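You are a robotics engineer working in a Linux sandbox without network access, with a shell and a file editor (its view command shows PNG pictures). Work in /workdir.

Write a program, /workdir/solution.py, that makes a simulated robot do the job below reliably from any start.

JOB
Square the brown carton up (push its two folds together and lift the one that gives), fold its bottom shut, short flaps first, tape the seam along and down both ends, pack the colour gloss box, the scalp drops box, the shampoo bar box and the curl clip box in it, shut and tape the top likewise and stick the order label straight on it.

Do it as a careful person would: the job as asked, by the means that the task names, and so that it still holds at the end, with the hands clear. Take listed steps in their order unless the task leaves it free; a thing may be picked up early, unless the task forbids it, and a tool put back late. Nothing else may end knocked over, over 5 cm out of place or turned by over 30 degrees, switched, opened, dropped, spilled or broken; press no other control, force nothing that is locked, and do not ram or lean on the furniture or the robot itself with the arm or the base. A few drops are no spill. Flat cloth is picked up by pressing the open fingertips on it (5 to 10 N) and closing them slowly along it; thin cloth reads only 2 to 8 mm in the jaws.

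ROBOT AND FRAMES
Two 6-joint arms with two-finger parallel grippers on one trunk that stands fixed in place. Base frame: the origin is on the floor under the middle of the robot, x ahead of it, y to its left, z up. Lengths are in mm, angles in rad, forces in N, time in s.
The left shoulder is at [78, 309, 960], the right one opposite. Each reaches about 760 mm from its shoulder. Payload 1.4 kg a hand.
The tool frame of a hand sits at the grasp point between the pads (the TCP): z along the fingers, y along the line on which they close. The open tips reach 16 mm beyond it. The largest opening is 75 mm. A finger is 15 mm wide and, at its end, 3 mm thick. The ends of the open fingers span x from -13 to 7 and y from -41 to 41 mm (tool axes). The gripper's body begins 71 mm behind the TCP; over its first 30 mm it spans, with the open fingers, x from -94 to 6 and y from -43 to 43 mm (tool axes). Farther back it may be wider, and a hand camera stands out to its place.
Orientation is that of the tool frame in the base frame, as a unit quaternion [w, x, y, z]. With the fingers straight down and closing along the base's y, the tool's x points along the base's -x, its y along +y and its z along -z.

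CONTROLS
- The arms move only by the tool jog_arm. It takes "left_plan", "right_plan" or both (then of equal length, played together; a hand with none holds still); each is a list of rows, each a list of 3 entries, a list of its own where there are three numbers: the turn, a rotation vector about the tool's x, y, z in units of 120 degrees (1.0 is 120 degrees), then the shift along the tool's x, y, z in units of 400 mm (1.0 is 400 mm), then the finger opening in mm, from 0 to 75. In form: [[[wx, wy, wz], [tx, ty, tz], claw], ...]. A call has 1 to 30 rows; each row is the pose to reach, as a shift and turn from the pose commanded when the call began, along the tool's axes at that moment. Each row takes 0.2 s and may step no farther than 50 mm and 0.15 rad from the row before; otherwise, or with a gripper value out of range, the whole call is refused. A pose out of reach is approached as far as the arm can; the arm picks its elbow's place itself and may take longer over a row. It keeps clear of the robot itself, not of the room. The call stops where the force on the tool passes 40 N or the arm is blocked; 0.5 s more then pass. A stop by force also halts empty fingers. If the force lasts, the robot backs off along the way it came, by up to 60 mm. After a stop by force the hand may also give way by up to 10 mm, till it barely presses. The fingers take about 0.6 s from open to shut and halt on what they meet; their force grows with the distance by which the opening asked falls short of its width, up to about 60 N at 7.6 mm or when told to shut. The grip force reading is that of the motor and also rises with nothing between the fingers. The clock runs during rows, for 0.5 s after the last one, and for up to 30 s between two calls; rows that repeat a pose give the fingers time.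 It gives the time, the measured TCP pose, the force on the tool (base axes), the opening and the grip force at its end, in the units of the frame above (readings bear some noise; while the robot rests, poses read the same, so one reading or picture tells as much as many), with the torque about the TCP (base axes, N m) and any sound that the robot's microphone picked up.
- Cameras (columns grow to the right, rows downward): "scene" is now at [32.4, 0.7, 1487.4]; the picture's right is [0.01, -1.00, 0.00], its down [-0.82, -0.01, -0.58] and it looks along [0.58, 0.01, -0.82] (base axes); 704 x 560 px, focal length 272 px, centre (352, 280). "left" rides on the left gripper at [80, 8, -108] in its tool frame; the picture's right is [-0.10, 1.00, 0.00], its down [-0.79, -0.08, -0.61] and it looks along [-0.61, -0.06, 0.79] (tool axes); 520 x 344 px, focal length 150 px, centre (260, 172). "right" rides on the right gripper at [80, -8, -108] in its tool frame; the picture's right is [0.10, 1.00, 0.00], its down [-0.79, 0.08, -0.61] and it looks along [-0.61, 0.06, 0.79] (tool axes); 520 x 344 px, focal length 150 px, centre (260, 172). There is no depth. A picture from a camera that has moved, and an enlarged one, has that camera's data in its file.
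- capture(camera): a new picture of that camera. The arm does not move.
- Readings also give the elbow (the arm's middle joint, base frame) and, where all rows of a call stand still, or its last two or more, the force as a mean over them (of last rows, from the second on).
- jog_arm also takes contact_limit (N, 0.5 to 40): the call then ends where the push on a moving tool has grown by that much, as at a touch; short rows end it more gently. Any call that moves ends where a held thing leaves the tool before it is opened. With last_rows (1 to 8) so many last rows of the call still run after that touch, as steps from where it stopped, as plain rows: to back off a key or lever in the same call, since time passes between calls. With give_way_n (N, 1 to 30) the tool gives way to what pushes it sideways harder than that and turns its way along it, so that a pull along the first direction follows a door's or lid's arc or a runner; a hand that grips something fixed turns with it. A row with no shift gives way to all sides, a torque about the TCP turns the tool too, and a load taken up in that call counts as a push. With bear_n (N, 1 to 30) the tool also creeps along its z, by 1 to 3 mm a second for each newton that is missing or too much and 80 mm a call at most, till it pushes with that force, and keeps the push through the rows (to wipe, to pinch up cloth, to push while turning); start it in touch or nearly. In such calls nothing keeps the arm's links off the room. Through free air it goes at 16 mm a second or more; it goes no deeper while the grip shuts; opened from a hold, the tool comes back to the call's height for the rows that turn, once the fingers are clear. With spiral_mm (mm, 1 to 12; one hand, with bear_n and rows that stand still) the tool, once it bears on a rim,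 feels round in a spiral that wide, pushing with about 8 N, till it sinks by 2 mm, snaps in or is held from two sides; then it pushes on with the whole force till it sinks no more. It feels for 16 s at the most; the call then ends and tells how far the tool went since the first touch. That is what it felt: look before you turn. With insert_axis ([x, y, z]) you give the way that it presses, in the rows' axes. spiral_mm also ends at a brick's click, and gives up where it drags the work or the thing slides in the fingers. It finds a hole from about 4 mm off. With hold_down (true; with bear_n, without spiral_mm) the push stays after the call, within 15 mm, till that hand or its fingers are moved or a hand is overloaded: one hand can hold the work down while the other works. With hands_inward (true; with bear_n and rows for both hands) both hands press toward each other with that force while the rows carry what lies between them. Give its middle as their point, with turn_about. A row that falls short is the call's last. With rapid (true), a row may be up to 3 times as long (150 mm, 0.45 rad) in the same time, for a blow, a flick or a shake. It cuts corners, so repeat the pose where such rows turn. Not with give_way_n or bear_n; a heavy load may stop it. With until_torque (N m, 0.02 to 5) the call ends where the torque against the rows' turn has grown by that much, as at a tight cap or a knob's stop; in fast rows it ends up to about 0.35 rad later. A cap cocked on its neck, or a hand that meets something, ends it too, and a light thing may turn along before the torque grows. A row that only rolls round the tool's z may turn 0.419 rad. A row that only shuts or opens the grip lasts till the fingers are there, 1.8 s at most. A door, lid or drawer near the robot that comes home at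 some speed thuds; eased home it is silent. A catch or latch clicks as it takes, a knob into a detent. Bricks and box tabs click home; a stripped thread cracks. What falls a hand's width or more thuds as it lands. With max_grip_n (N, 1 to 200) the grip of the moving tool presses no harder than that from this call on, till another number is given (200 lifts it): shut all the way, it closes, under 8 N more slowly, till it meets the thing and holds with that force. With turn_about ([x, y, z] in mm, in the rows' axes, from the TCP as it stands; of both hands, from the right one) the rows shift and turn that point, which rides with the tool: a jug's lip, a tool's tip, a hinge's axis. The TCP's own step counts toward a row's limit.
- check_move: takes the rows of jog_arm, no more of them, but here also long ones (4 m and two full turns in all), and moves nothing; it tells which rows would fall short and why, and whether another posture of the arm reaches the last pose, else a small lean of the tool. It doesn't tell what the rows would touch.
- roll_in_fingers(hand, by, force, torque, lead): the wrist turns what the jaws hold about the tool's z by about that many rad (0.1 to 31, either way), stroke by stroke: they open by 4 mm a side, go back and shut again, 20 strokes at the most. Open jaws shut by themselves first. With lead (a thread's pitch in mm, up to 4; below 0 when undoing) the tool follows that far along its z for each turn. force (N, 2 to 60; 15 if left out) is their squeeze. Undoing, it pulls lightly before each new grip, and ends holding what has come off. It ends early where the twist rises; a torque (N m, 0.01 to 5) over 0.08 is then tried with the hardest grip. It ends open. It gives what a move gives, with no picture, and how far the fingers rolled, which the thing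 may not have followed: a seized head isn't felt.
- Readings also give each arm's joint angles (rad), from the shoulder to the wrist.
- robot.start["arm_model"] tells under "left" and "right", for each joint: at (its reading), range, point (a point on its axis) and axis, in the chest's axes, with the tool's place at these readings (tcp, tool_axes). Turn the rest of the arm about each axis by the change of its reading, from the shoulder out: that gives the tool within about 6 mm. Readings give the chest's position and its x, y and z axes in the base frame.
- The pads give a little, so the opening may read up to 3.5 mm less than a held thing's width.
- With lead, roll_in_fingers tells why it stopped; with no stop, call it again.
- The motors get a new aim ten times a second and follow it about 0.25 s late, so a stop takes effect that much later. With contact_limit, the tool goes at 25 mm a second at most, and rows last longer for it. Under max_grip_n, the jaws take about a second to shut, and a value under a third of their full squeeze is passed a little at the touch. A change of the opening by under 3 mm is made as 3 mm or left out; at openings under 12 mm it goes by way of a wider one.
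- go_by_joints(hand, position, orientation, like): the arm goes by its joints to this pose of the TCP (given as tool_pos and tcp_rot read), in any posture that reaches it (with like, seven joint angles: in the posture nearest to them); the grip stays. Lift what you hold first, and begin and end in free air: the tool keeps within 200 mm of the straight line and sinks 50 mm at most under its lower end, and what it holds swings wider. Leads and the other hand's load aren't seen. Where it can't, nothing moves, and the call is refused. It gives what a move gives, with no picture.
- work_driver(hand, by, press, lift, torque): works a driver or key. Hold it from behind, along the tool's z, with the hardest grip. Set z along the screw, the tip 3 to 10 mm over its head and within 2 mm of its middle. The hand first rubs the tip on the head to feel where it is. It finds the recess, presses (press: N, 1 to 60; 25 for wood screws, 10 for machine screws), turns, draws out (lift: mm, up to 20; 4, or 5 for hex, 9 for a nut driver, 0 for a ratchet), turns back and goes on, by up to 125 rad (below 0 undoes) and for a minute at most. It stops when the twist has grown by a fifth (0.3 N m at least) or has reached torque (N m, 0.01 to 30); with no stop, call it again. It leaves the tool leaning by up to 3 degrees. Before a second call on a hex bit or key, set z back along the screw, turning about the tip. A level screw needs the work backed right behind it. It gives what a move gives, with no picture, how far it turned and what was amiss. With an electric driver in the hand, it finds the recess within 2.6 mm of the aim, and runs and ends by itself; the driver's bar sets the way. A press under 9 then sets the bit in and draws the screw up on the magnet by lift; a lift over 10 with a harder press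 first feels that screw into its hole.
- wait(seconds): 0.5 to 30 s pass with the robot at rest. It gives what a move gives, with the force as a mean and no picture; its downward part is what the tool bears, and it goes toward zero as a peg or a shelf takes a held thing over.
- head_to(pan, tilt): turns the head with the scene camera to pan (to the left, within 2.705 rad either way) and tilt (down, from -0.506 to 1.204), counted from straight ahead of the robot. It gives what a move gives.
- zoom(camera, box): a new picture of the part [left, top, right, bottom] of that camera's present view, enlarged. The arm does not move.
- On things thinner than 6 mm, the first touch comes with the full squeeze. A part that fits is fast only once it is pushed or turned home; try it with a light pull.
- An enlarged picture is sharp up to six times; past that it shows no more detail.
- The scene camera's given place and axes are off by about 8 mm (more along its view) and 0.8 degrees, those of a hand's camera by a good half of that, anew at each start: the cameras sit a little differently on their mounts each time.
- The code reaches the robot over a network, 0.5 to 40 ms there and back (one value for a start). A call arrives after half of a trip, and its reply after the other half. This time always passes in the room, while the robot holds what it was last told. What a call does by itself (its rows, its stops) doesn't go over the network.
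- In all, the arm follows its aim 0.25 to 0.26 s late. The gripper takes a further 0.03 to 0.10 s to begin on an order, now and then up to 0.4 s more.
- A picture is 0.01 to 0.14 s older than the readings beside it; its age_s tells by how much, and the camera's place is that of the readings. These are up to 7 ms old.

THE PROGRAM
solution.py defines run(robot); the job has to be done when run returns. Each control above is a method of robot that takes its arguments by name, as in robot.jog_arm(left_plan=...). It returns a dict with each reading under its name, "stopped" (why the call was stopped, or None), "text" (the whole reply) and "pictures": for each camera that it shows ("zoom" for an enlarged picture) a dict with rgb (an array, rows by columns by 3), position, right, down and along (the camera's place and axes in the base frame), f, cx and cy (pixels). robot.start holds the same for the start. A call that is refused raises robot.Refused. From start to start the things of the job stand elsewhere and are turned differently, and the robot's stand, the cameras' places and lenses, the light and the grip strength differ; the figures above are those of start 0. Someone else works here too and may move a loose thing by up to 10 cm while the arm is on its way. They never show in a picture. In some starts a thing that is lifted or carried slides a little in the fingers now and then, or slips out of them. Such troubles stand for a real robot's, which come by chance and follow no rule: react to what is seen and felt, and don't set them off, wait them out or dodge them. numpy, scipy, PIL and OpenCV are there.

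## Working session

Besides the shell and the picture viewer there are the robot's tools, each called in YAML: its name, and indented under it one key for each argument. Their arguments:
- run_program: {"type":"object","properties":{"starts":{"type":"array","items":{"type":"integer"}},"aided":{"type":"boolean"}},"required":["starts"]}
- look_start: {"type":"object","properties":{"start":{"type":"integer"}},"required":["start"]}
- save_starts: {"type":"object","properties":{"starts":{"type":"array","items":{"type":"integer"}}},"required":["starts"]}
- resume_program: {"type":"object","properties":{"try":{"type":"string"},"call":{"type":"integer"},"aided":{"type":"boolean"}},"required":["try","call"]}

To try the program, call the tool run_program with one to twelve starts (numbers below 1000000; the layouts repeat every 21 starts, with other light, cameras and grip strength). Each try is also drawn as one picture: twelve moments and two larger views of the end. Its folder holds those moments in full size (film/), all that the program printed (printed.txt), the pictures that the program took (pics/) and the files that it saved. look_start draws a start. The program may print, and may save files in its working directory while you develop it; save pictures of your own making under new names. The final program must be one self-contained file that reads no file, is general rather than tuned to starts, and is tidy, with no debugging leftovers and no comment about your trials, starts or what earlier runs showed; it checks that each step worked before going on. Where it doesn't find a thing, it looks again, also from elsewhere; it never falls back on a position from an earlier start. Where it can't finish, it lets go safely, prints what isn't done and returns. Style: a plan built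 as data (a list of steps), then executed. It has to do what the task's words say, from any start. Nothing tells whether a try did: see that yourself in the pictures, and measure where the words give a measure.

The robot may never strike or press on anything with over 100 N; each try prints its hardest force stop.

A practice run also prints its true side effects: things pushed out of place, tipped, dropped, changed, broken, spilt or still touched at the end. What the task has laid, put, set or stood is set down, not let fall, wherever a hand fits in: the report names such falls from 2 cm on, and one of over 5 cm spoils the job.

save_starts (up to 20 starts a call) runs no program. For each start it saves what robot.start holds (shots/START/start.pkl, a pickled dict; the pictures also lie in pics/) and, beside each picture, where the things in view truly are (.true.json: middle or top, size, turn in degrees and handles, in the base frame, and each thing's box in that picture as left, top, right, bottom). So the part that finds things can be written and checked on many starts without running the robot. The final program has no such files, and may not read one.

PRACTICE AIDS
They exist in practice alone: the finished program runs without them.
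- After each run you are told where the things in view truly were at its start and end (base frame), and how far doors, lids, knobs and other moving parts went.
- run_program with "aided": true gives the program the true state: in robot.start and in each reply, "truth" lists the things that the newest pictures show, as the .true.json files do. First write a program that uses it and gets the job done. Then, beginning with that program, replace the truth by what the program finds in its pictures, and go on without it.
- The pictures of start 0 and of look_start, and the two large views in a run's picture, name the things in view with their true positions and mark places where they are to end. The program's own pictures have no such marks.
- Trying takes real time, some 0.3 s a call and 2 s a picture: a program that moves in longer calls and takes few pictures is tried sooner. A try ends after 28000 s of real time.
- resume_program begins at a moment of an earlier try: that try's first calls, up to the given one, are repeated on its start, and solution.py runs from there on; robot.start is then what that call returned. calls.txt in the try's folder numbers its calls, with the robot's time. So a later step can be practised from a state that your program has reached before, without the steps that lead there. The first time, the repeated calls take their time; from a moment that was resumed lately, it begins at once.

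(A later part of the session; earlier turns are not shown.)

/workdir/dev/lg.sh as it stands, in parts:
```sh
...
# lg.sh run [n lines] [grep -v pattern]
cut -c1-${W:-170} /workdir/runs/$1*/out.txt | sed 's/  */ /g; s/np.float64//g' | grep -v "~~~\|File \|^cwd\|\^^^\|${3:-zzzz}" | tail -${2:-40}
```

run_program:
  starts: [13,8,2,6]
  aided: true

```text
start 13: the program ran to its end; ended at 2696 s after 1366 calls; force stops 0; side effects: none; picture: runs/086_start13/film.png
truly, at the start (base frame, mm): brown carton middle [407.0, -234.0, 742.0], turned -82.0 degrees; colour gloss box middle [367.0, 145.0, 758.0], turned -4.0 degrees; brown carton inside top [366.0, -239.0, 818.0], turned -82.0 degrees; scalp drops box middle [380.0, -33.0, 758.0], turned -180.0 degrees; shampoo bar box middle [517.0, -25.0, 755.0], turned -154.0 degrees; curl clip box middle [515.0, 82.0, 752.0], turned -145.0 degrees; order label middle [606.0, 40.0, 815.0], turned -92.0 degrees; brown carton left bottom flap middle [321.0, -210.0, 748.0], turned to 0.0 degrees (shut 90.0, open 0.0); brown carton front bottom flap middle [322.0, -245.0, 742.0], turned to 0.0 degrees (shut 90.0, open 0.0); brown carton left wall middle [403.0, -199.0, 748.0], turned to 2.0 degrees (shut 90.0, open 0.0); brown carton left top flap middle [485.0, -188.0, 748.0], turned to 0.0 degrees (shut 90.0, open 0.0); brown carton front top flap middle [493.0, -222.0, 742.0], turned to 0.0 degrees (shut 90.0, open 0.0); brown carton back bottom flap middle [342.0, -394.0, 751.0], turned to 0.0 degrees (shut 90.0, open 0.0); brown carton back wall middle [427.0, -382.0, 751.0], turned to 178.0 degrees (shut 90.0, open 0.0); brown carton back top flap middle [513.0, -371.0, 751.0], turned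 to 0.0 degrees (shut 90.0, open 0.0); label feeder middle [632.0, 39.0, 777.0], turned -92.0 degrees
truly, at the end (base frame, mm): brown carton middle [479.0, -407.0, 790.0], turned -111.0 degrees; colour gloss box middle [394.0, -340.0, 765.0], turned 157.0 degrees; scalp drops box middle [448.0, -354.0, 765.0], turned -22.0 degrees; shampoo bar box middle [392.0, -316.0, 798.0], turned -27.0 degrees; curl clip box middle [454.0, -345.0, 796.0], turned -22.0 degrees; order label middle [606.0, 40.0, 815.0], turned -92.0 degrees; brown carton back top flap middle [336.0, -360.0, 876.0], turned to 4.7 degrees (shut 90.0, open 0.0); brown carton right top flap middle [378.0, -452.0, 831.0], turned to 94.2 degrees (shut 90.0, open 0.0); brown carton right wall middle [366.0, -488.0, 790.0], turned to 87.7 degrees (shut 90.0, open 0.0); brown carton back wall middle [333.0, -359.0, 790.0], turned to 92.3 degrees (shut 90.0, open 0.0); brown carton right bottom flap middle [378.0, -451.0, 745.0], turned to 89.7 degrees (shut 90.0, open 0.0); brown carton front top flap middle [451.0, -397.0, 862.0], turned to 50.9 degrees (shut 90.0, open 0.0); brown carton back bottom flap middle [368.0, -372.0, 742.0], turned to 90.0 degrees (shut 90.0, open 0.0); red tape gun middle [442.0, -620.0, 769.0], turned 24.0 degrees; brown carton left top flap middle [433.0, -314.0, 835.0], turned to 88.6 degrees (shut 90.0, open 0.0); brown carton front bottom flap middle [443.0, -394.0, 742.0], turned to 90.0 degrees (shut 90.0, open 0.0)
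truly, parts that move: brown carton left bottom flap turns from 90 (shut) to 0 (open) degrees: 0 at the start, 0 to 156.5 on the way, 89.7 at the end; brown carton front bottom flap turns from 90 (shut) to 0 (open) degrees: 0 at the start, -3.7 to 90.3 on the way, 90 at the end; brown carton left wall turns from 90 (shut) to 0 (open) degrees: 2 at the start, 2 to 135 on the way, 87.7 at the end; brown carton left top flap turns from 90 (shut) to 0 (open) degrees: 0 at the start, 0 to 105.7 on the way, 88.6 at the end; brown carton front top flap turns from 90 (shut) to 0 (open) degrees: 0 at the start, -2.8 to 88.5 on the way, 50.9 at the end; brown carton back bottom flap turns from 90 (shut) to 0 (open) degrees: 0 at the start, -7.9 to 90.3 on the way, 90 at the end; brown carton back wall turns from 90 (shut) to 0 (open) degrees: 178 at the start, 45 to 178 on the way, 92.3 at the end; brown carton back top flap turns from 90 (shut) to 0 (open) degrees: 0 at the start, -0.9 to 16.5 on the way, 4.7 at the end
square: the carton is not as it should be
tape1: the tape gun is caught
tlong: the long flaps do not fold
tlong: an arm was held up on its way
tlong: an arm was held up on its way
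tlong: an arm was held up on its way
failed in tlong

start 8: the program ran to its end; ended at 373 s after 198 calls; force stops 0; side effects: none; picture: runs/086_start8/film.png
truly, at the start (base frame, mm): colour gloss box middle [548.0, 307.0, 758.0], turned -98.0 degrees; brown carton inside top [457.0, -70.0, 818.0], turned -94.0 degrees; scalp drops box middle [446.0, 135.0, 758.0], turned -71.0 degrees; shampoo bar box middle [627.0, 165.0, 755.0], turned 176.0 degrees; curl clip box middle [608.0, 66.0, 752.0], turned 165.0 degrees; order label middle [714.0, 124.0, 815.0], turned -100.0 degrees; brown carton left bottom flap middle [419.0, -33.0, 748.0], turned to 0.0 degrees (shut 90.0, open 0.0); brown carton front bottom flap middle [413.0, -68.0, 742.0], turned to 0.0 degrees (shut 90.0, open 0.0); brown carton back bottom flap middle [404.0, -217.0, 751.0], turned to 0.0 degrees (shut 90.0, open 0.0); brown carton left wall middle [501.0, -38.0, 748.0], turned to 2.0 degrees (shut 90.0, open 0.0); brown carton back wall middle [490.0, -222.0, 751.0], turned to 178.0 degrees (shut 90.0, open 0.0); brown carton left top flap middle [583.0, -43.0, 748.0], turned to 0.0 degrees (shut 90.0, open 0.0); brown carton back top flap middle [576.0, -228.0, 751.0], turned to 0.0 degrees (shut 90.0, open 0.0); label feeder middle [739.0, 120.0, 777.0], turned -100.0 degrees
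truly, at the end (base frame, mm): brown carton middle [512.0, -66.0, 742.0], turned -93.0 degrees; colour gloss box middle [548.0, 307.0, 758.0], turned -98.0 degrees; brown carton inside top [470.0, -64.0, 819.0], turned -93.0 degrees; scalp drops box middle [445.0, 257.0, 758.0], turned -97.0 degrees; shampoo bar box middle [627.0, 165.0, 755.0], turned 176.0 degrees; curl clip box middle [423.0, 333.0, 752.0], turned 96.0 degrees; order label middle [714.0, 124.0, 815.0], turned -100.0 degrees; brown carton front bottom flap middle [426.0, -62.0, 742.0], turned to 0.3 degrees (shut 90.0, open 0.0); brown carton left bottom flap middle [431.0, -27.0, 748.0], turned to 0.1 degrees (shut 90.0, open 0.0); brown carton right wall middle [504.0, -251.0, 745.0], turned to 2.2 degrees (shut 90.0, open 0.0); brown carton right bottom flap middle [422.0, -247.0, 745.0], turned to 0.0 degrees (shut 90.0, open 0.0); brown carton back wall middle [506.0, -216.0, 751.0], turned to 177.8 degrees (shut 90.0, open 0.0); brown carton right top flap middle [586.0, -255.0, 745.0], turned to -0.1 degrees (shut 90.0, open 0.0); brown carton left wall middle [514.0, -31.0, 749.0], turned to 2.2 degrees (shut 90.0, open 0.0); brown carton back bottom flap middle [419.0, -212.0, 751.0], turned to -0.0 degrees (shut 90.0, open 0.0); brown carton back top flap middle [592.0, -220.0, 751.0], turned to 0.1 degrees (shut 90.0, open 0.0)
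truly, parts that move: brown carton left bottom flap turns from 90 (shut) to 0 (open) degrees: 0 at the start, 0 to 0.1 on the way, 0.1 at the end; brown carton front bottom flap turns from 90 (shut) to 0 (open) degrees: 0 at the start, 0 to 0.7 on the way, 0.3 at the end; brown carton back bottom flap turns from 90 (shut) to 0 (open) degrees: 0 at the start, 0 to 0 on the way, -0 at the end; brown carton left wall turns from 90 (shut) to 0 (open) degrees: 2 at the start, 2 to 21.1 on the way, 2.2 at the end; brown carton back wall turns from 90 (shut) to 0 (open) degrees: 178 at the start, 158.9 to 178 on the way, 177.8 at the end; brown carton left top flap turns from 90 (shut) to 0 (open) degrees: 0 at the start, 0 to 0 on the way, 0 at the end; brown carton back top flap turns from 90 (shut) to 0 (open) degrees: 0 at the start, 0 to 0.1 on the way, 0.1 at the end; brown carton front top flap turns from 90 (shut) to 0 (open) degrees: 0 at the start, 0 to 0.4 on the way, 0.4 at the end
square: the carton is not as it should be
square: no free way for the arm
square: no free way for the arm
square: no free way for the arm
failed in square

start 2: the program ran to its end; ended at 1699 s after 882 calls; force stops 0; side effects: none; picture: runs/086_start2/film.png
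truly, at the start (base frame, mm): colour gloss box middle [455.0, 114.0, 758.0], turned 17.0 degrees; brown carton inside top [401.0, -78.0, 818.0], turned -108.0 degrees; scalp drops box middle [368.0, 259.0, 758.0], turned 26.0 degrees; shampoo bar box middle [314.0, 108.0, 755.0], turned -84.0 degrees; curl clip box middle [550.0, 255.0, 752.0], turned 34.0 degrees; order label middle [617.0, 116.0, 815.0], turned -85.0 degrees; brown carton front bottom flap middle [359.0, -64.0, 742.0], turned to 0.0 degrees (shut 90.0, open 0.0); brown carton left bottom flap middle [374.0, -32.0, 748.0], turned to 0.0 degrees (shut 90.0, open 0.0); brown carton back bottom flap middle [312.0, -206.0, 751.0], turned to 0.0 degrees (shut 90.0, open 0.0); brown carton left wall middle [452.0, -57.0, 748.0], turned to 2.0 degrees (shut 90.0, open 0.0); brown carton back wall middle [394.0, -233.0, 751.0], turned to 178.0 degrees (shut 90.0, open 0.0); label feeder middle [643.0, 118.0, 777.0], turned -85.0 degrees; brown carton left top flap middle [530.0, -83.0, 748.0], turned to 0.0 degrees (shut 90.0, open 0.0); brown carton front top flap middle [523.0, -118.0, 742.0], turned to 0.0 degrees (shut 90.0, open 0.0); brown carton back top flap middle [476.0, -260.0, 751.0], turned to 0.0 degrees (shut 90.0, open 0.0)
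truly, at the end (base frame, mm): brown carton middle [317.0, -130.0, 790.0], turned 105.0 degrees; colour gloss box middle [536.0, 383.0, 758.0], turned 100.0 degrees; brown carton inside top [391.0, -109.0, 748.0], turned 105.0 degrees; scalp drops box middle [368.0, 259.0, 758.0], turned 26.0 degrees; shampoo bar box middle [412.0, 357.0, 755.0], turned -79.0 degrees; curl clip box middle [550.0, 255.0, 752.0], turned 34.0 degrees; order label middle [617.0, 116.0, 815.0], turned -85.0 degrees; red tape gun middle [456.0, -482.0, 769.0], turned 39.0 degrees; brown carton left top flap middle [420.0, -215.0, 872.0], turned to -0.8 degrees (shut 90.0, open 0.0)
truly, parts that move: brown carton front bottom flap turns from 90 (shut) to 0 (open) degrees: 0 at the start, -1.3 to 90.4 on the way, 90.3 at the end; brown carton left bottom flap turns from 90 (shut) to 0 (open) degrees: 0 at the start, 0 to 159 on the way, 91.6 at the end; brown carton back bottom flap turns from 90 (shut) to 0 (open) degrees: 0 at the start, -10.4 to 90.3 on the way, 90.2 at the end; brown carton left wall turns from 90 (shut) to 0 (open) degrees: 2 at the start, 2 to 135 on the way, 87.4 at the end; brown carton back wall turns from 90 (shut) to 0 (open) degrees: 178 at the start, 45 to 178 on the way, 92.6 at the end; brown carton left top flap turns from 90 (shut) to 0 (open) degrees: 0 at the start, -0.8 to 24.4 on the way, -0.8 at the end; brown carton front top flap turns from 90 (shut) to 0 (open) degrees: 0 at the start, -3.5 to 2.4 on the way, 1.2 at the end; brown carton back top flap turns from 90 (shut) to 0 (open) degrees: 0 at the start, -7.6 to 2.7 on the way, 0.1 at the end
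long: the long flaps do not fold
colour: the colour gloss box does not get down to its place
colour: an arm was held up on its way
colour: no way to pack the colour gloss box
colour: no way to pack the colour gloss box
failed in colour

start 6: the program ran to its end; ended at 463 s after 242 calls; force stops 0; side effects: po carton front bottom is still touched; po carton right is still touched; picture: runs/086_start6/film.png
truly, at the start (base frame, mm): brown carton middle [493.0, -239.0, 742.0], turned -95.0 degrees; colour gloss box middle [466.0, 107.0, 758.0], turned 167.0 degrees; brown carton inside top [451.0, -236.0, 818.0], turned -95.0 degrees; scalp drops box middle [386.0, 150.0, 758.0], turned -171.0 degrees; shampoo bar box middle [567.0, 94.0, 755.0], turned 136.0 degrees; curl clip box middle [550.0, -59.0, 752.0], turned -37.0 degrees; order label middle [712.0, 76.0, 815.0], turned -123.0 degrees; brown carton left bottom flap middle [414.0, -198.0, 748.0], turned to 0.0 degrees (shut 90.0, open 0.0); brown carton front bottom flap middle [407.0, -233.0, 742.0], turned to 0.0 degrees (shut 90.0, open 0.0); brown carton left wall middle [496.0, -204.0, 748.0], turned to 2.0 degrees (shut 90.0, open 0.0); brown carton back bottom flap middle [395.0, -382.0, 751.0], turned to 0.0 degrees (shut 90.0, open 0.0); brown carton back wall middle [481.0, -389.0, 751.0], turned to 178.0 degrees (shut 90.0, open 0.0); brown carton left top flap middle [578.0, -211.0, 748.0], turned to 0.0 degrees (shut 90.0, open 0.0); brown carton back top flap middle [567.0, -396.0, 751.0], turned to 0.0 degrees (shut 90.0, open 0.0)
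truly, at the end (base frame, mm): brown carton middle [507.0, -201.0, 755.0], turned -104.0 degrees; colour gloss box middle [437.0, 253.0, 758.0], turned -98.0 degrees; brown carton inside top [459.0, -188.0, 827.0], turned -104.0 degrees; scalp drops box middle [386.0, 150.0, 758.0], turned -171.0 degrees; shampoo bar box middle [561.0, 280.0, 755.0], turned 87.0 degrees; curl clip box middle [465.0, 179.0, 752.0], turned -87.0 degrees; order label middle [712.0, 76.0, 815.0], turned -123.0 degrees; brown carton front bottom flap middle [424.0, -180.0, 746.0], turned to 0.5 degrees (shut 90.0, open 0.0); brown carton left bottom flap middle [435.0, -145.0, 765.0], turned to 0.1 degrees (shut 90.0, open 0.0); brown carton right wall middle [462.0, -379.0, 772.0], turned to 12.1 degrees (shut 90.0, open 0.0); brown carton back wall middle [469.0, -342.0, 791.0], turned to 167.9 degrees (shut 90.0, open 0.0); brown carton right bottom flap middle [382.0, -359.0, 763.0], turned to -0.0 degrees (shut 90.0, open 0.0); brown carton left wall middle [514.0, -164.0, 774.0], turned to 12.1 degrees (shut 90.0, open 0.0); brown carton back top flap middle [552.0, -363.0, 800.0], turned to 0.0 degrees (shut 90.0, open 0.0); brown carton back bottom flap middle [385.0, -321.0, 782.0], turned to 0.0 degrees (shut 90.0, open 0.0); red tape gun middle [590.0, -603.0, 769.0], turned 17.0 degrees
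truly, parts that move: brown carton left bottom flap turns from 90 (shut) to 0 (open) degrees: 0 at the start, 0 to 0.1 on the way, 0.1 at the end; brown carton front bottom flap turns from 90 (shut) to 0 (open) degrees: 0 at the start, 0 to 0.5 on the way, 0.5 at the end; brown carton left wall turns from 90 (shut) to 0 (open) degrees: 2 at the start, 2 to 16.3 on the way, 12.1 at the end; brown carton back bottom flap turns from 90 (shut) to 0 (open) degrees: 0 at the start, 0 to 0 on the way, 0 at the end; brown carton back wall turns from 90 (shut) to 0 (open) degrees: 178 at the start, 163.7 to 178 on the way, 167.9 at the end; brown carton left top flap turns from 90 (shut) to 0 (open) degrees: 0 at the start, 0 to 0 on the way, 0 at the end; brown carton back top flap turns from 90 (shut) to 0 (open) degrees: 0 at the start, 0 to 0 on the way, 0 at the end; brown carton front top flap turns from 90 (shut) to 0 (open) degrees: 0 at the start, 0 to 0 on the way, 0 at the end
square: the carton is not as it should be
square: no free way for the arm
square: no free way for the arm
square: no free way for the arm
failed in square
```

```bash
cd /workdir && for k in 8 6 13; do echo "-- $k"; awk '/== room/{f=1} /== square/{exit} f' runs/086_start$k/out.txt | cut -c1-170 | sed 's/  */ /g' | grep -v "^aim\|confirm" | head -24; done; cat /tmp/all.txt | cut -c1-150
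```

```text
-- 8
== room done #168 t=302.8 cpu=7.9
 seen #169 [ 489.9 -144.7 747.1] psi=86.6 ang=2.7 s=[0.53, 0.53, 0.53, 0.53, 0.24, 0.22, 0.24, 0.16] moved=[-0.6 1. ] -0.1
 TRUE #169 [ 494.1 -147.8 746.6] psi=86.4 ang=2.0 up=[-0. 0.2] n=7
 seen #170 [ 489.9 -144.7 747.1] psi=86.6 ang=2.7 s=[0.53, 0.53] moved=[0. 0.] 0.0
 TRUE #170 [ 494.1 -147.8 746.6] psi=86.4 ang=2.0 up=[-0. 0.2] n=7
 table #175 t=319.7 l tip=[361.3 -67.1 745.8] e=[-1. -0.1 5.8] re=[ 0. -0. -0.1] w=0.0
 press #185 t=331.9 l tip=[377.3 -68.9 749.2] e=[-0.9 -0.9 0.5] re=[-0.1 0.1 0. ] w=0.0
 touch #188 t=336.2 r tip=[ 480.8 -330.9 738.2] e=[ 1.1 -9.3 4.2] re=[-0.4 -0.7 -0.5] w=0.0
 lift #189 t=341.0 r tip=[ 485.7 -317.1 792.1] e=[ 5.4 -5.7 1.8] re=[-1.3 -1.3 -0.1] w=0.0
 unseen [0.33, 0.33, 0.28]
 TRUE #190 [ 501. -139.4 776.2] psi=85.3 ang=21.1 up=[-2.6 0.2] n=11
MISHAP square the carton is not as it should be # 190
 no route left [(4, 3), (1, 176)] 1 10 [1.03, 0.76, 1.92, -0.19, 1.89, -0.58] [-1.16, 0.2, 1.55, 1.4, 1.57, -0.11]
 no route left [(4, 3), (1, 176)] 1 10 [1.03, 0.76, 1.92, -0.19, 1.89, -0.58] [-1.16, 0.2, 1.55, 1.4, 1.57, -0.11]
 no route left [(4, 3), (1, 176)] 1 10 [1.03, 0.76, 1.92, -0.19, 1.89, -0.58] [-1.16, 0.2, 1.55, 1.4, 1.57, -0.11]
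 no route left [(4, 3), (1, 176)] 1 10 [1.03, 0.76, 1.92, -0.19, 1.89, -0.58] [-1.16, 0.2, 1.55, 1.4, 1.57, -0.11]
 no route left [(4, 3), (1, 176)] 1 10 [1.03, 0.76, 1.92, -0.19, 1.89, -0.58] [-1.16, 0.2, 1.55, 1.4, 1.57, -0.11]
 no route left [(4, 3), (1, 176)] 1 10 [1.03, 0.76, 1.92, -0.19, 1.89, -0.58] [-1.16, 0.2, 1.55, 1.4, 1.57, -0.11]
 no route left [(4, 3), (1, 176)] 1 10 [1.03, 0.76, 1.92, -0.19, 1.89, -0.58] [-1.16, 0.2, 1.55, 1.4, 1.57, -0.11]
 no route left [(4, 3), (1, 176)] 1 10 [1.03, 0.76, 1.92, -0.19, 1.89, -0.58] [-1.16, 0.2, 1.55, 1.4, 1.57, -0.11]
 no route left [(4, 3), (1, 176)] 1 10 [1.03, 0.76, 1.92, -0.19, 1.89, -0.58] [-1.16, 0.2, 1.55, 1.4, 1.57, -0.11]
 no route left [(4, 3), (1, 176)] 1 10 [1.03, 0.76, 1.92, -0.19, 1.89, -0.58] [-1.16, 0.2, 1.55, 1.4, 1.57, -0.11]
 no route left [(4, 3), (1, 176)] 1 10 [1.03, 0.76, 1.92, -0.19, 1.89, -0.58] [-1.16, 0.2, 1.55, 1.4, 1.57, -0.11]
 no route left [(4, 3), (1, 176)] 1 10 [1.03, 0.76, 1.92, -0.19, 1.89, -0.58] [-1.16, 0.2, 1.55, 1.4, 1.57, -0.11]
-- 6
== room done #195 t=354.2 cpu=21.9
 seen #196 [ 476. -314.9 745.4] psi=85.5 ang=1.4 s=[0.58, 0.58, 0.58, 0.59, 0.25, 0.2, 0.19, 0.26] moved=[0.8 0.3] 0.1
 TRUE #196 [ 486.9 -314. 746.5] psi=85.4 ang=2.0 up=[0. 0.1] n=4
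 seen #197 [ 476. -314.9 745.4] psi=85.5 ang=1.4 s=[0.59, 0.58] moved=[0. 0.] 0.0
 TRUE #197 [ 486.9 -314. 746.5] psi=85.4 ang=2.0 up=[0. 0.1] n=4
lay [ 476. -314.9 85.5] -> [ 466. -264.9 75. ] 1.0
 ?? #204 l e=[ 3. -0. 4.2] p=[ 484.1 -194.7 775.4] q=[0.79, 1.26, 0.83, 0.41, 1.55, 1.33] dq=[ 0.2 0.3 -0. 0.3 -0. 0.1] cmd=[-0.1 1.9 -1.3 1. 1. 0.7] apa
 press #205 t=383.4 l tip=[ 487.2 -201.8 750. ] e=[-0.2 -0.2 -0.2] re=[0.1 0.4 0.1] w=0.0
 press #205 t=383.4 r tip=[ 465.4 -429.3 751. ] e=[0.9 0.2 2.6] re=[-0. -0.1 0. ] w=0.0
 slid #206 t=386.6 l tip=[ 495.1 -161. 751.9] e=[-2.9 -5.6 1.6] re=[-0.9 0.4 -0.4] w=0.0
 slid #206 t=386.6 r tip=[ 440.7 -383.8 753.6] e=[ 6.6 -7.7 5.3] re=[-0.4 -1.5 0. ] w=0.0
 seen #212 [ 467.2 -277. 745.4] psi=77.1 ang=1.4 s=[0.59, 0.58] moved=[ 1.2 -12.1] 2.1
 TRUE #212 [ 477.9 -276.1 746.5] psi=76.9 ang=2.0 up=[0. 0.1] n=10
 table #219 t=412.6 l tip=[ 353.7 -178. 743.7] e=[-0.5 1.3 3.7] re=[0.3 0. 0.2] w=0.0
 press #229 t=424.8 l tip=[ 370.7 -184.9 748.7] e=[ 0.9 -1.9 1.9] re=[-0.5 -0.1 -0.1] w=0.0
 touch #232 t=429.2 r tip=[ 429.4 -458.1 741.3] e=[ 1.3 -8.4 7.3] re=[-0.3 -1.1 -0.9] w=0.0
 lift #233 t=433.9 r tip=[ 436.8 -448.8 785.6] e=[ 6.4 -8.8 -4.5] re=[-2.7 -1.7 -0. ] w=0.0
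 unseen [0.37, 0.37, 0.19]
 TRUE #234 [ 485.6 -269.9 772.6] psi=76.1 ang=16.3 up=[-3.6 0.8] n=11
MISHAP square the carton is not as it should be # 234
 no route left [(4, 2), (1, 176)] 1 10 [1.13, 0.99, 1.44, 0.04, 1.85, -0.63] [-1.16, 0.21, 1.53, 1.4, 1.57, -0.11]
 no route left [(4, 2), (1, 176)] 1 10 [1.13, 0.99, 1.44, 0.04, 1.85, -0.63] [-1.16, 0.21, 1.53, 1.4, 1.57, -0.11]
 no route left [(4, 2), (1, 176)] 1 10 [1.13, 0.99, 1.44, 0.04, 1.85, -0.63] [-1.16, 0.21, 1.53, 1.4, 1.57, -0.11]
 no route left [(4, 2), (1, 176)] 1 10 [1.13, 0.99, 1.44, 0.04, 1.85, -0.63] [-1.16, 0.21, 1.53, 1.4, 1.57, -0.11]
-- 13
== room done #200 t=353.5 cpu=14.6
 seen #201 [ 406.7 -307.3 743.7] psi=97.6 ang=0.2 s=[0.51, 0.51, 0.51, 0.51, 0.25, 0.23, 0.2, 0.27] moved=[2.9 0.8] 0.1
 TRUE #201 [ 417. -308.2 746.5] psi=97.5 ang=2.0 up=[-0.1 0.1] n=6
 seen #202 [ 406.7 -307.3 743.7] psi=97.6 ang=0.2 s=[0.51, 0.51] moved=[0. 0.] -0.0
 TRUE #202 [ 417. -308.2 746.5] psi=97.5 ang=2.0 up=[-0.1 0.1] n=6
lay [ 406.7 -307.3 97.6] -> [ 426.7 -257.3 75. ] 1.0
 press #210 t=384.5 l tip=[ 387.2 -193.4 748.1] e=[-2. 4. -0.4] re=[0.5 0.8 0.2] w=0.0
 press #210 t=384.5 r tip=[ 420.7 -421.3 748.8] e=[1.1 0.1 2.1] re=[-0.3 -0.2 0. ] w=0.0
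 slid #211 t=388.4 l tip=[ 452.8 -154.9 748.2] e=[-1.7 -4.3 -0.5] re=[-0.7 -0.3 -0.8] w=0.0
 slid #211 t=388.4 r tip=[ 393.7 -373.8 751.1] e=[-0.7 -5.4 4.4] re=[-0.1 -0. -0.2] w=0.0
 seen #217 [ 420.1 -270.2 743.7] psi=74.1 ang=0.2 s=[0.5, 0.5] moved=[ -6.7 -12.9] -0.9
 TRUE #217 [ 432.8 -270.4 746.5] psi=74.2 ang=2.0 up=[0. 0.1] n=10
 table #224 t=415.5 l tip=[ 310.4 -165.6 742.4] e=[-1.9 1. 2.5] re=[0.4 0.3 0.2] w=0.0
 press #237 t=431.1 l tip=[ 327.3 -172.4 746. ] e=[-0.5 -1.2 0.5] re=[-0.4 -0.3 -0.3] w=0.0
 touch #240 t=435.4 r tip=[ 371.2 -450.1 739.8] e=[-0.5 -9.5 5.9] re=[-0.5 -0.7 -0.6] w=0.0
 lift #241 t=440.2 r tip=[ 379.7 -437.1 789.2] e=[ 5.1 -6.3 -1. ] re=[-1.8 -1.4 0.1] w=0.0
 unseen [0.37, 0.36, 0.22]
 TRUE #242 [ 440.6 -262.7 774.5] psi=73.9 ang=19.9 up=[-2.3 0.8] n=11
MISHAP square the carton is not as it should be # 242
 seen #251 [ 430.3 -262.8 743.8] psi=75.0 ang=0.2 s=[0.47, 0.51, 0.51, 0.51, 0.25, 0.15, 0.26, 0.26] moved=[8.8 2.2] 0.9
 TRUE #251 [ 442.1 -263.2 746.5] psi=74.6 ang=2.1 up=[-0. 0.] n=4
 seen #252 [ 430.1 -262.8 743.8] psi=75.0 ang=0.2 s=[0.49, 0.5] moved=[-0.2 -0.1] -0.0
 TRUE #252 [ 442.1 -263.2 746.5] psi=74.6 ang=2.1 up=[-0. 0.] n=4
 table #259 t=478.1 l tip=[ 318.6 -160.6 742.5] e=[-2.2 0.4 2.6] re=[ 0.2 0.3 -0.1] w=0.0
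1 8 carries 3 warn == gunback done #726 t=1513.7 cpu=0.3
0 9 carries 0 warn == gunback done #761 t=1544.2 cpu=0.3
3 8 carries 1 warn == gunback done #714 t=1494.1 cpu=0.3
2 9 carries 5 warn == gunback done #727 t=1504.0 cpu=0.4
4 8 carries 3 warn == gunback done #733 t=1548.4 cpu=0.3
5 9 carries 3 warn == gunback done #746 t=1546.1 cpu=0.3
6 9 carries 2 warn == gunback done #739 t=1532.2 cpu=0.3
7 8 carries 4 warn == gunback done #716 t=1487.5 cpu=0.3
8 9 carries 1 warn == gunback done #734 t=1518.3 cpu=0.3
9 9 carries 5 warn == gunback done #738 t=1523.9 cpu=0.2
10 9 carries 5 warn == gunback done #761 t=1565.2 cpu=0.2
11 9 carries 1 warn == gunback done #774 t=1600.5 cpu=0.3
12 7 carries 6 warn == gunback done #710 t=1502.3 cpu=0.3
13 9 carries 0 warn == gunback done #754 t=1559.5 cpu=0.3
15 8 carries 5 warn == gunback done #820 t=1506.5 cpu=0.3
14 8 carries 1 warn == gunback done #827 t=1512.6 cpu=0.3
16 9 carries 0 warn == gunback done #836 t=1536.3 cpu=0.3
17 8 carries 2 warn == gunback done #814 t=1499.1 cpu=0.3
18 8 carries 0 warn == gunback done #817 t=1503.2 cpu=0.3
19 9 carries 1 warn == gunback done #861 t=1590.8 cpu=0.3
20 8 carries 0 warn == gunback done #715 t=1487.4 cpu=0.3
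```

```bash
cd /workdir && awk '/== long/{f=1} /== tape1/{exit} f' runs/086_start13/out.txt | cut -c1-170 | sed 's/  */ /g' | grep -v "^aim\|confirm" | head -34; echo; awk '/== tshort/{f=1} f' runs/086_start13/out.txt | cut -c1-190 | sed 's/  */ /g; s/np.float64//g' | grep -v "confirm" | head -60
```

```text
== long done #429 t=862.2 cpu=65.9
 seen #430 [ 395.5 -137.2 864. ] psi=93.4 ang=88.4 fb=54 rb=89 bb=51 lb=89 s=[0.54, 0.54, 0.53, 0.41] moved=[0. 0.] 0.0
 TRUE #430 [ 407.6 -138.5 864. ] psi=93.8 ang=89.5 rb=91 up=[-0. -0.] n=5
 near #436 t=889.4 l tip=[388.4 -11.3 882.7] e=[-2.3 0.7 -1.7] re=[0. 0.6 0.1] w=0.0
 near #436 t=889.4 r tip=[ 402.7 -260.7 886.1] e=[2.1 0.6 1.3] re=[-0. -0.2 -0. ] w=0.0
 seen #441 [ 413. -146.5 864. ] psi=103.0 ang=87.3 fb=54 rb=89 bb=51 lb=89 s=[0.49, 0.49] moved=[-3.8 3.5] -2.0
 TRUE #441 [ 425.6 -147. 864. ] psi=102.9 ang=87.4 lb=89 rb=91 fb=52 bb=50 up=[-0. -0.] n=11
carry tape gun right [-50. -17.5 -4. ] [0.34, 0.0, -0.94] [ 441.4 -639.3 -8.6] -> [ 441.4 -639.3 20. ]
 down #456 t=919.9 r tip=[ 405.3 -657.7 750. ] e=[ 2.9 -3.6 2.7] re=[-0.5 -0.4 -0.1] w=66.1
 ?? down #456 r e=[ 2.9 -3.6 2.7] p=[ 399.8 -656.8 764.9] q=[-0.83, 0.89, 1.41, 0.55, 1.35, -0.66] dq=[ 0. -0.1 0.8 -0. -0.1 -0.1] cmd=[ 0. -1.8 1. 0.7 0.6 0.
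 shut #457 t=922.4 r tip=[ 403.4 -655. 749. ] e=[ 1. -1.1 1.8] re=[-0.2 -0.2 -0.1] w=22.0
 lift #458 t=924.3 r tip=[ 401.2 -652.9 801.6] e=[-1. 0.9 -5.5] re=[ 0.4 0.4 -0.2] w=22.0
 lower #463 t=930.7 r tip=[ 406.9 -670.4 806.3] e=[-0.1 1. -0.5] re=[ 0.4 -0.1 -0.1] w=22.0
 low #466 t=934.9 r tip=[ 405.3 -671.7 759.2] e=[-1.6 -0.3 1.5] re=[ 0.3 0.3 -0.2] w=22.0
 set #467 t=936.4 r tip=[ 403.2 -665.3 746.6] e=[-3.6 5.8 -5.2] re=[1.4 0.8 0.1] w=22.0
 free #470 t=940.8 r tip=[ 408. -672.3 778.5] e=[ 0.9 -0.8 1.7] re=[-0.3 -0.3 -0. ] w=61.9
 down #484 t=961.1 r tip=[ 400.1 -671.4 756.7] e=[ 0.6 -1.4 3.1] re=[-0. -0.2 -0. ] w=65.7
 shut #485 t=963.7 r tip=[ 399.5 -671. 753. ] e=[ 0. -0.9 -0.6] re=[-0.1 -0.1 0.2] w=21.7
 lift #486 t=965.6 r tip=[ 398.3 -670.3 810.5] e=[-1. -0.2 -3.1] re=[ 0.1 0.4 -0.2] w=21.7
 ?? #491 l e=[-1.5 1. -6.5] p=[395.3 -75.6 983.7] q=[0.8, 0.8, 0.69, 1.29, 1.35, -0.5] dq=[-0.1 -0.7 -0.1 -0.4 -0. -0.1] cmd=[ 0.4 -2.3 0.7 -1. 0.9 0.7] apart=31
 shut #492 t=980.5 l tip=[395.1 -81.5 916.3] e=[-3.2 1.5 1.6] re=[ 0.4 0. -0.2] w=39.9
 seen #493 [ 413.6 -147.5 864. ] psi=103.2 ang=87.3 fb=90 rb=90 bb=90 lb=90 s=[0.46, 0.47] moved=[ 0.6 -1.1] 0.2
 TRUE #493 [ 423.5 -147.6 864. ] psi=103.3 ang=87.4 lb=90 fb=90 bb=90 rb=91 up=[-0. 0.] n=10
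 reseat [-0.6 1. 2.7] [ 0. -0.7 0.2] 0.8
 true ([490.0, -424.0, 950.0], 97.0, 93) est [ 480. -422.7 947.1] was [ 477.1 -424.6 946.9]
 near #500 t=992.9 r tip=[ 489.6 -405.7 990.2] e=[0.3 0.2 0.1] re=[ 0. 0.1 -0.1] w=21.7
 roll #501 t=994.4 r tip=[ 486.3 -398.4 990.1] e=[-0.9 -2.1 0. ] re=[-0.4 0.2 -0.7] w=21.7
 roll #502 t=998.6 r tip=[ 484.8 -390.7 1041.9] e=[-2.2 5.1 1.7] re=[2. 0.6 0.4] w=21.7
 roll #503 t=1003.7 r tip=[ 474.1 -348.6 1087.5] e=[-3.3 6. 1.4] re=[2. 0.6 0.6] w=21.7
 roll #504 t=1007.6 r tip=[ 465.4 -317.5 1096.7] e=[-2.2 -4.1 -6.9] re=[-1.1 0.9 -0.7] w=21.7
 roll #505 t=1013.4 r tip=[ 439.8 -212.8 1104.2] e=[ 4.6 -35.8 -10.3] re=[-11.3 1.1 -5.3] w=21.7
MISHAP tape1 the tape gun is caught # 505
 reseat [-0.2 0.1 -1.4] [ 0.1 -0.5 -0.1] 0.74
 true ([443.0, -636.0, 827.0], 20.0, 1) est [ 435. -638.5 828.4] was [ 435.6 -638.2 827.5]

== tshort done #976 t=1869.1 cpu=16.7
 seen #980 [ 417.5 -143.6 789.8] psi=-74.4 ang=88.6 fb=90 rb=90 rt=89 bb=90 lb=90 lt=64 s=[0.53, 0.53, 0.53, 0.53, 0.53] moved=[-0.2 -0. ] -0.3
 TRUE #980 [ 428.8 -143.6 790. ] psi=-72.9 ang=88.6 up=[0. 0.] n=3
aim 0.46 [('l', (0.82), [0.54, -0.24, -0.81], [0.76, 0.55, 0.35]), ('r', (0.46), [0.16, -0.13, -0.98], [0.01, 0.99, -0.13])]
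aim -0.0 [('l', -0.0, [0.06, -0.86, -0.5], [1.0, 0.04, 0.06]), ('r', 1.0, [0.54, 0.24, -0.81], [-0.48, 0.87, -0.06])]
aim 0.48 [('l', (0.51), [0.06, -0.86, -0.5], [-1.0, -0.04, -0.06]), ('r', (0.48), [-0.29, 0.51, -0.81], [0.08, 0.86, 0.51])]
fold {'left': Touch(key=('back', 1), angle=90, push=(6.5), radius=(51.14285714285714), aside=0.0), 'right': Touch(key=('left', 1), angle=(112.0), push=10, radiu
 near #988 t=1911.0 l tip=[ 504.5 -119.5 882.1] e=[ 2. -1.7 -0.2] re=[-0.2 -0.8 0.2] w=0.0
 near #988 t=1911.0 r tip=[ 407.5 -226.6 865.9] e=[ 0.1 -0.5 -1.3] re=[ 0. -0.2 -0.1] w=0.0
 trace l [ 505.2 -118.1 882.8] e=[ 2.7 -0.3 0.4] o=[-1.9 0.2 -0.3] r [ 403.5 -215.7 855.6] e=[-1.1 -2. -1.5] o=[0.8 1.4 1. ]
 trace l [ 501.4 -118.6 880.3] e=[-1. -0.8 -1.9] o=[-1.2 0.7 1. ] r [ 402.7 -212.4 846.4] e=[-1.2 -1.7 -2.9] o=[1.6 2.6 3. ]
 trace l [ 501.8 -115.4 880. ] e=[-0.5 2.4 -2.2] o=[-0.8 -0.9 2.6] r [ 402.4 -211.2 839.3] e=[-1.1 -1.6 -1.5] o=[2.4 3.7 4.1]
 trace l [ 502.1 -118.7 882.6] e=[-0.2 -0.8 0.3] o=[-0.6 -0.3 2.3] r [ 403.4 -211.3 829.9] e=[-0.2 -0.9 -2.2] o=[2.5 4.3 5.6]
 trace l [ 501.8 -118.5 883.3] e=[-0.5 -0.7 1. ] o=[-0.3 0.1 1.6] r [ 412. -213.7 826.4] e=[ 7.3 -1.4 2.7] o=[-2.6 5.3 3.7]
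 trace l [ 498.2 -115.8 880.3] e=[ 2.5 3.8 -1.7] o=[-2. -2.6 2.8] r [ 405.7 -211.8 826.5] e=[1.1 0.5 2.7] o=[-3.3 4.9 1.8]
 trace l [ 484. -124.4 877.8] e=[-4.5 -1.8 -5.4] o=[ 1.1 -1.3 6.6] r [ 404.3 -210.7 823.6] e=[-0.3 1.5 -0.2] o=[-3.1 3.9 1.9]
 trace l [ 474.1 -126.3 873.8] e=[-7.2 -0.9 -9.4] o=[ 6.2 -0.7 13.2] r [ 401.6 -211.2 824.1] e=[-2.9 1. 0.2] o=[-1.1 3.1 1.8]
 trace l [ 471.4 -124.9 874.9] e=[-3.3 2.8 -6.5] o=[ 8.5 -2.6 17.7] r [ 401.8 -212.1 824.6] e=[-2.5 0.2 0.8] o=[0.6 3. 1.2]
 trace l [ 467.2 -124.2 867.1] e=[ -1.5 5. -10.3] o=[ 7. -4.5 18.2] r [ 401.5 -213. 824.4] e=[-2.6 -0.6 0.5] o=[2.4 3.3 0.9]
 trace l [ 462.1 -121.1 856.4] e=[ -1.3 9.4 -16. ] o=[ 4.9 -6.8 18.2] r [ 400.7 -212.9 824.5] e=[-3.3 -0.5 0.6] o=[4.8 3.7 0.5]
 trace l [ 449. -126. 843.2] e=[ -9.1 5.7 -23.9] o=[ 5.9 -5.7 18.3] r [ 404.2 -214.1 822.9] e=[ 0.2 -1.6 -1. ] o=[4.7 4.8 1.2]
 trace l [ 447.7 -124.9 839.6] e=[ -5.7 8.1 -21.9] o=[ 5.4 -6.2 18.3] r [ 405. -214.1 823.9] e=[ 0.8 -1.6 0.1] o=[4.1 6. 1.1]
 trace l [ 445.5 -122.1 829.1] e=[ -4.2 11.9 -25.6] o=[ 4.2 -7.3 18.2] r [ 404.3 -213.1 822.4] e=[ 0.2 -0.6 -1.5] o=[4. 6.4 2.1]
 trace l [ 443.7 -121. 820.3] e=[ -2.9 13.7 -27. ] o=[ 3. -8.2 18. ] r [ 405.2 -213.2 824.8] e=[ 1. -0.7 0.9] o=[3.2 6.9 1.4]
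 trace l [ 443.4 -120.9 813. ] e=[ 2.1 14.3 -27.4] o=[ 0.8 -8.8 17.9] r [ 405.1 -212.5 824.7] e=[1. 0. 0.9] o=[2.6 6.9 0.8]
 trace l [ 443.5 -121. 813.5] e=[ 2.2 14.2 -26.8] o=[-0.4 -9.1 17.8] r [ 405.1 -212.5 824.7] e=[1. 0. 0.9] o=[1.9 6.9 0.1]
 ?? #1007 l e=[ -2.9 9.6 -31.7] p=[ 443.8 -112.2 832.1] q=[0.56, 0.94, 1.44, 0.03, 0.84, 0.9] dq=[ 0.3 -2.4 -0.7 -1.2 -1.7 0.8] cmd=[ 0.1 -1.1 -1.2 -1. -2.7 0.2] apart=94 trunk=123
 seen #1014 [ 375.1 -168.9 789.8] psi=-53.7 ang=88.4 fb=90 rb=90 rt=89 bb=90 lb=90 lt=86 s=[0.23, 0.52, 0.53, 0.44, 0.44] moved=[-42.4 -25.3] 20.7
 TRUE #1014 [ 386.5 -171. 790. ] psi=-53.8 ang=88.4 lt=63 up=[-0. 0.] n=4
aim 0.22 [('l', (0.22), [0.18, -0.56, -0.81], [-0.44, 0.69, -0.57]), ('r', (0.36), [-0.13, 0.73, -0.67], [-0.89, -0.39, -0.25])]
aim -0.0 [('l', (-0.0), [0.54, -0.68, -0.5], [-0.81, -0.24, -0.54]), ('r', (0.89), [0.21, -0.0, -0.98], [0.0, 1.0, 0.0])]
aim 0.44 [('l', 0.67, [-0.0, -0.41, -0.91], [-0.5, -0.79, 0.35]), ('r', (0.44), [0.04, 0.2, -0.98], [-0.5, -0.85, -0.2])]
fold {'left': Touch(key=('back', 1), angle=90, push=(6.5), radius=(51.14285714285714), aside=0.0), 'right': Touch(key=('left', 1), angle=(112.0), push=10, radiu
 near #1022 t=1978.7 l tip=[ 445.9 -115.6 883.3] e=[-0.1 0.1 0.1] re=[0.1 0.3 0.1] w=0.0
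 near #1022 t=1978.7 r tip=[ 398.3 -255.3 864.8] e=[0.1 0.1 0.4] re=[ 0.3 -0.1 -0.4] w=0.0
 trace l [ 445.7 -115. 879.2] e=[-0.3 0.7 -4. ] o=[ 0.2 -0.5 2.8] r [ 392.1 -248.7 850.6] e=[-2.3 -1.6 -0.8] o=[1.6 1.1 0.6]
 trace l [ 448. -116.2 886. ] e=[ 1.9 -0.4 2.7] o=[-1.1 -0.2 0.9] r [ 390.8 -245.5 842.2] e=[-1.8 -3.2 -1.8] o=[2.9 3.3 1.8]
 trace l [ 444.2 -114. 880.8] e=[-1.7 1.7 -2.4] o=[ 0.1 -1.3 2.6] r [ 389. -240.7 833.4] e=[-1.7 -2.5 -2.7] o=[4.1 5. 3.7]
 trace l [ 446.8 -115.9 887.2] e=[ 0.6 -0. 4. ] o=[-0.4 -1.3 -0.2] r [ 389.8 -240.2 823.7] e=[ 0.3 -2.5 -4. ] o=[3.8 6.8 6.5]
 trace l [ 445. -115.9 881.8] e=[-1. -0.2 -1.4] o=[ 0.4 -1.2 0.8] r [ 389.9 -240.5 823.2] e=[-0.9 -0.8 3.8] o=[4.5 7.4 3.8]
 trace l [ 440. -117.7 880.4] e=[-0.3 2.1 -2.6] o=[ 0.6 -2.7 2.6] r [ 390.1 -241.2 823.2] e=[-0.7 -1.5 3.7] o=[4.9 8.4 1.2]
 trace l [ 436.6 -122.5 881.2] e=[ 2. 1.6 -1.2] o=[-0.8 -3.8 3.4] r [ 390.5 -241.5 822.5] e=[-0.3 -1.8 3.1] o=[ 5.1 9.7 -1. ]
 trace l [ 429.9 -126.1 880.9] e=[1. 2. 0.2] o=[-1.5 -5.2 3.3] r [ 389.1 -242.7 821.7] e=[-1.6 -2.9 2.4] o=[ 6.2 11.7 -2.6]
 trace l [ 427.8 -127.3 880.1] e=[4.1 4.7 2.2] o=[-4.3 -8.5 1.8] r [ 390.2 -242.3 822.1] e=[-0.5 -2.4 2.8] o=[ 6.6 13.4 -4.6]
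 trace l [ 428.5 -129.4 874.6] e=[9.3 6.1 0.5] o=[-10.8 -12.8 1.5] r [ 389.7 -242.2 821.5] e=[-1. -2.1 2.2] o=[ 7.3 14.9 -6.1]
 trace l [ 427.8 -131.1 873.1] e=[12.5 7.5 3.7] o=[-14.7 -13.5 -0.8] r [ 390.1 -241.6 821.5] e=[-0.6 -1.5 2.2] o=[ 7.7 15.9 -7.7]
 trace l [ 428.9 -132. 867.9] e=[17.6 9.8 3.4] o=[-15.9 -12. -1.9] r [ 390. -242.4 820.9] e=[-0.7 -2.2 1.6] o=[ 7.8 16.5 -8.3]
 trace l [ 432.2 -133.7 861. ] e=[26.7 14.7 0.7] o=[-16.8 -10.8 -1.2] r [ 389.8 -242. 821. ] e=[-0.9 -1.7 1.7] o=[ 7.7 16.2 -8.7]
 trace l [ 435.9 -132.9 846. ] e=[35.5 21.2 -9.3] o=[-16.9 -10.4 2.2] r [ 389.8 -241.7 821. ] e=[-1. -1.4 1.7] o=[ 7.8 15.9 -9.2]
 trace l [ 435.5 -133.1 840.5] e=[39.1 25.1 -8.5] o=[-16.7 -10.6 3.1] r [ 389.8 -241.7 821. ] e=[-1. -1.4 1.7] o=[ 7.9 15.7 -9.6]
 trace l [ 434.3 -133.3 835.2] e=[39.2 25.8 -7.7] o=[-16.6 -10.8 3.2] r [ 389.7 -242.7 820.4] e=[-1. -2.3 1.2] o=[ 7.8 15.7 -9.5]
 trace l [ 433.5 -132.9 835.5] e=[38.6 26.2 -7.3] o=[-16.4 -11. 3.1] r [ 389.9 -242.6 821.1] e=[-0.8 -2.2 1.8] o=[ 7.7 15.7 -9.8]
 ?? #1041 l e=[ 9.9 16. -11.5] p=[ 405.7 -134.4 858.8] q=[0.74, 0.9, 1.12, 0.85, 1.32, 1.86] dq=[ 1.2 -0.4 -0.5 -1.1 -2.6 -0.3] cmd=[ 0.8 0.9 -1.1 -0.5 -3.7 -0.9] apart=13 trunk=128
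 seen #1049 [ 343.6 -195.5 789.8] psi=-35.0 ang=87.2 fb=90 rb=90 rt=89 bb=90 bt=5 lb=90 lt=86 s=[0.27, 0.58, 0.58, 0.55, 0.55] moved=[-31.6 -26.6] 18.6
 TRUE #1049 [ 355.4 -197.2 789.9] psi=-34.8 ang=87.2 lt=63 fb=90 rt=94 up=[0.2 0. ] n=6
aim -0.01 [('l', (0.04), [-0.06, -0.58, -0.81], [0.85, 0.39, -0.35]), ('r', (-0.01), [-0.06, 0.58, -0.81], [0.52, 0.71, 0.48])]
aim -0.01 [('l', (-0.01), [0.32, -0.81, -0.5], [0.17, 0.57, -0.81]), ('r', 1.0, [0.16, 0.13, -0.98], [-0.01, 0.99, 0.13])]
aim 0.43 [('l', 1.0, [-0.0, -0.41, -0.91], [-0.87, -0.46, 0.2]), ('r', (0.43), [0.04, 0.2, -0.98], [-0.5, -0.85, -0.2])]
fold {'left': Touch(key=('back', 1), angle=90, push=(6.5), radius=(51.14285714285714), aside=0.0), 'right': Touch(key=('left', 1), angle=(112.0), push=10, radiu
 near #1058 t=2049.6 l tip=[ 390.3 -124. 885.8] e=[ 1. -1.1 3.2] re=[-0.4 -0.3 -0. ] w=0.0
```

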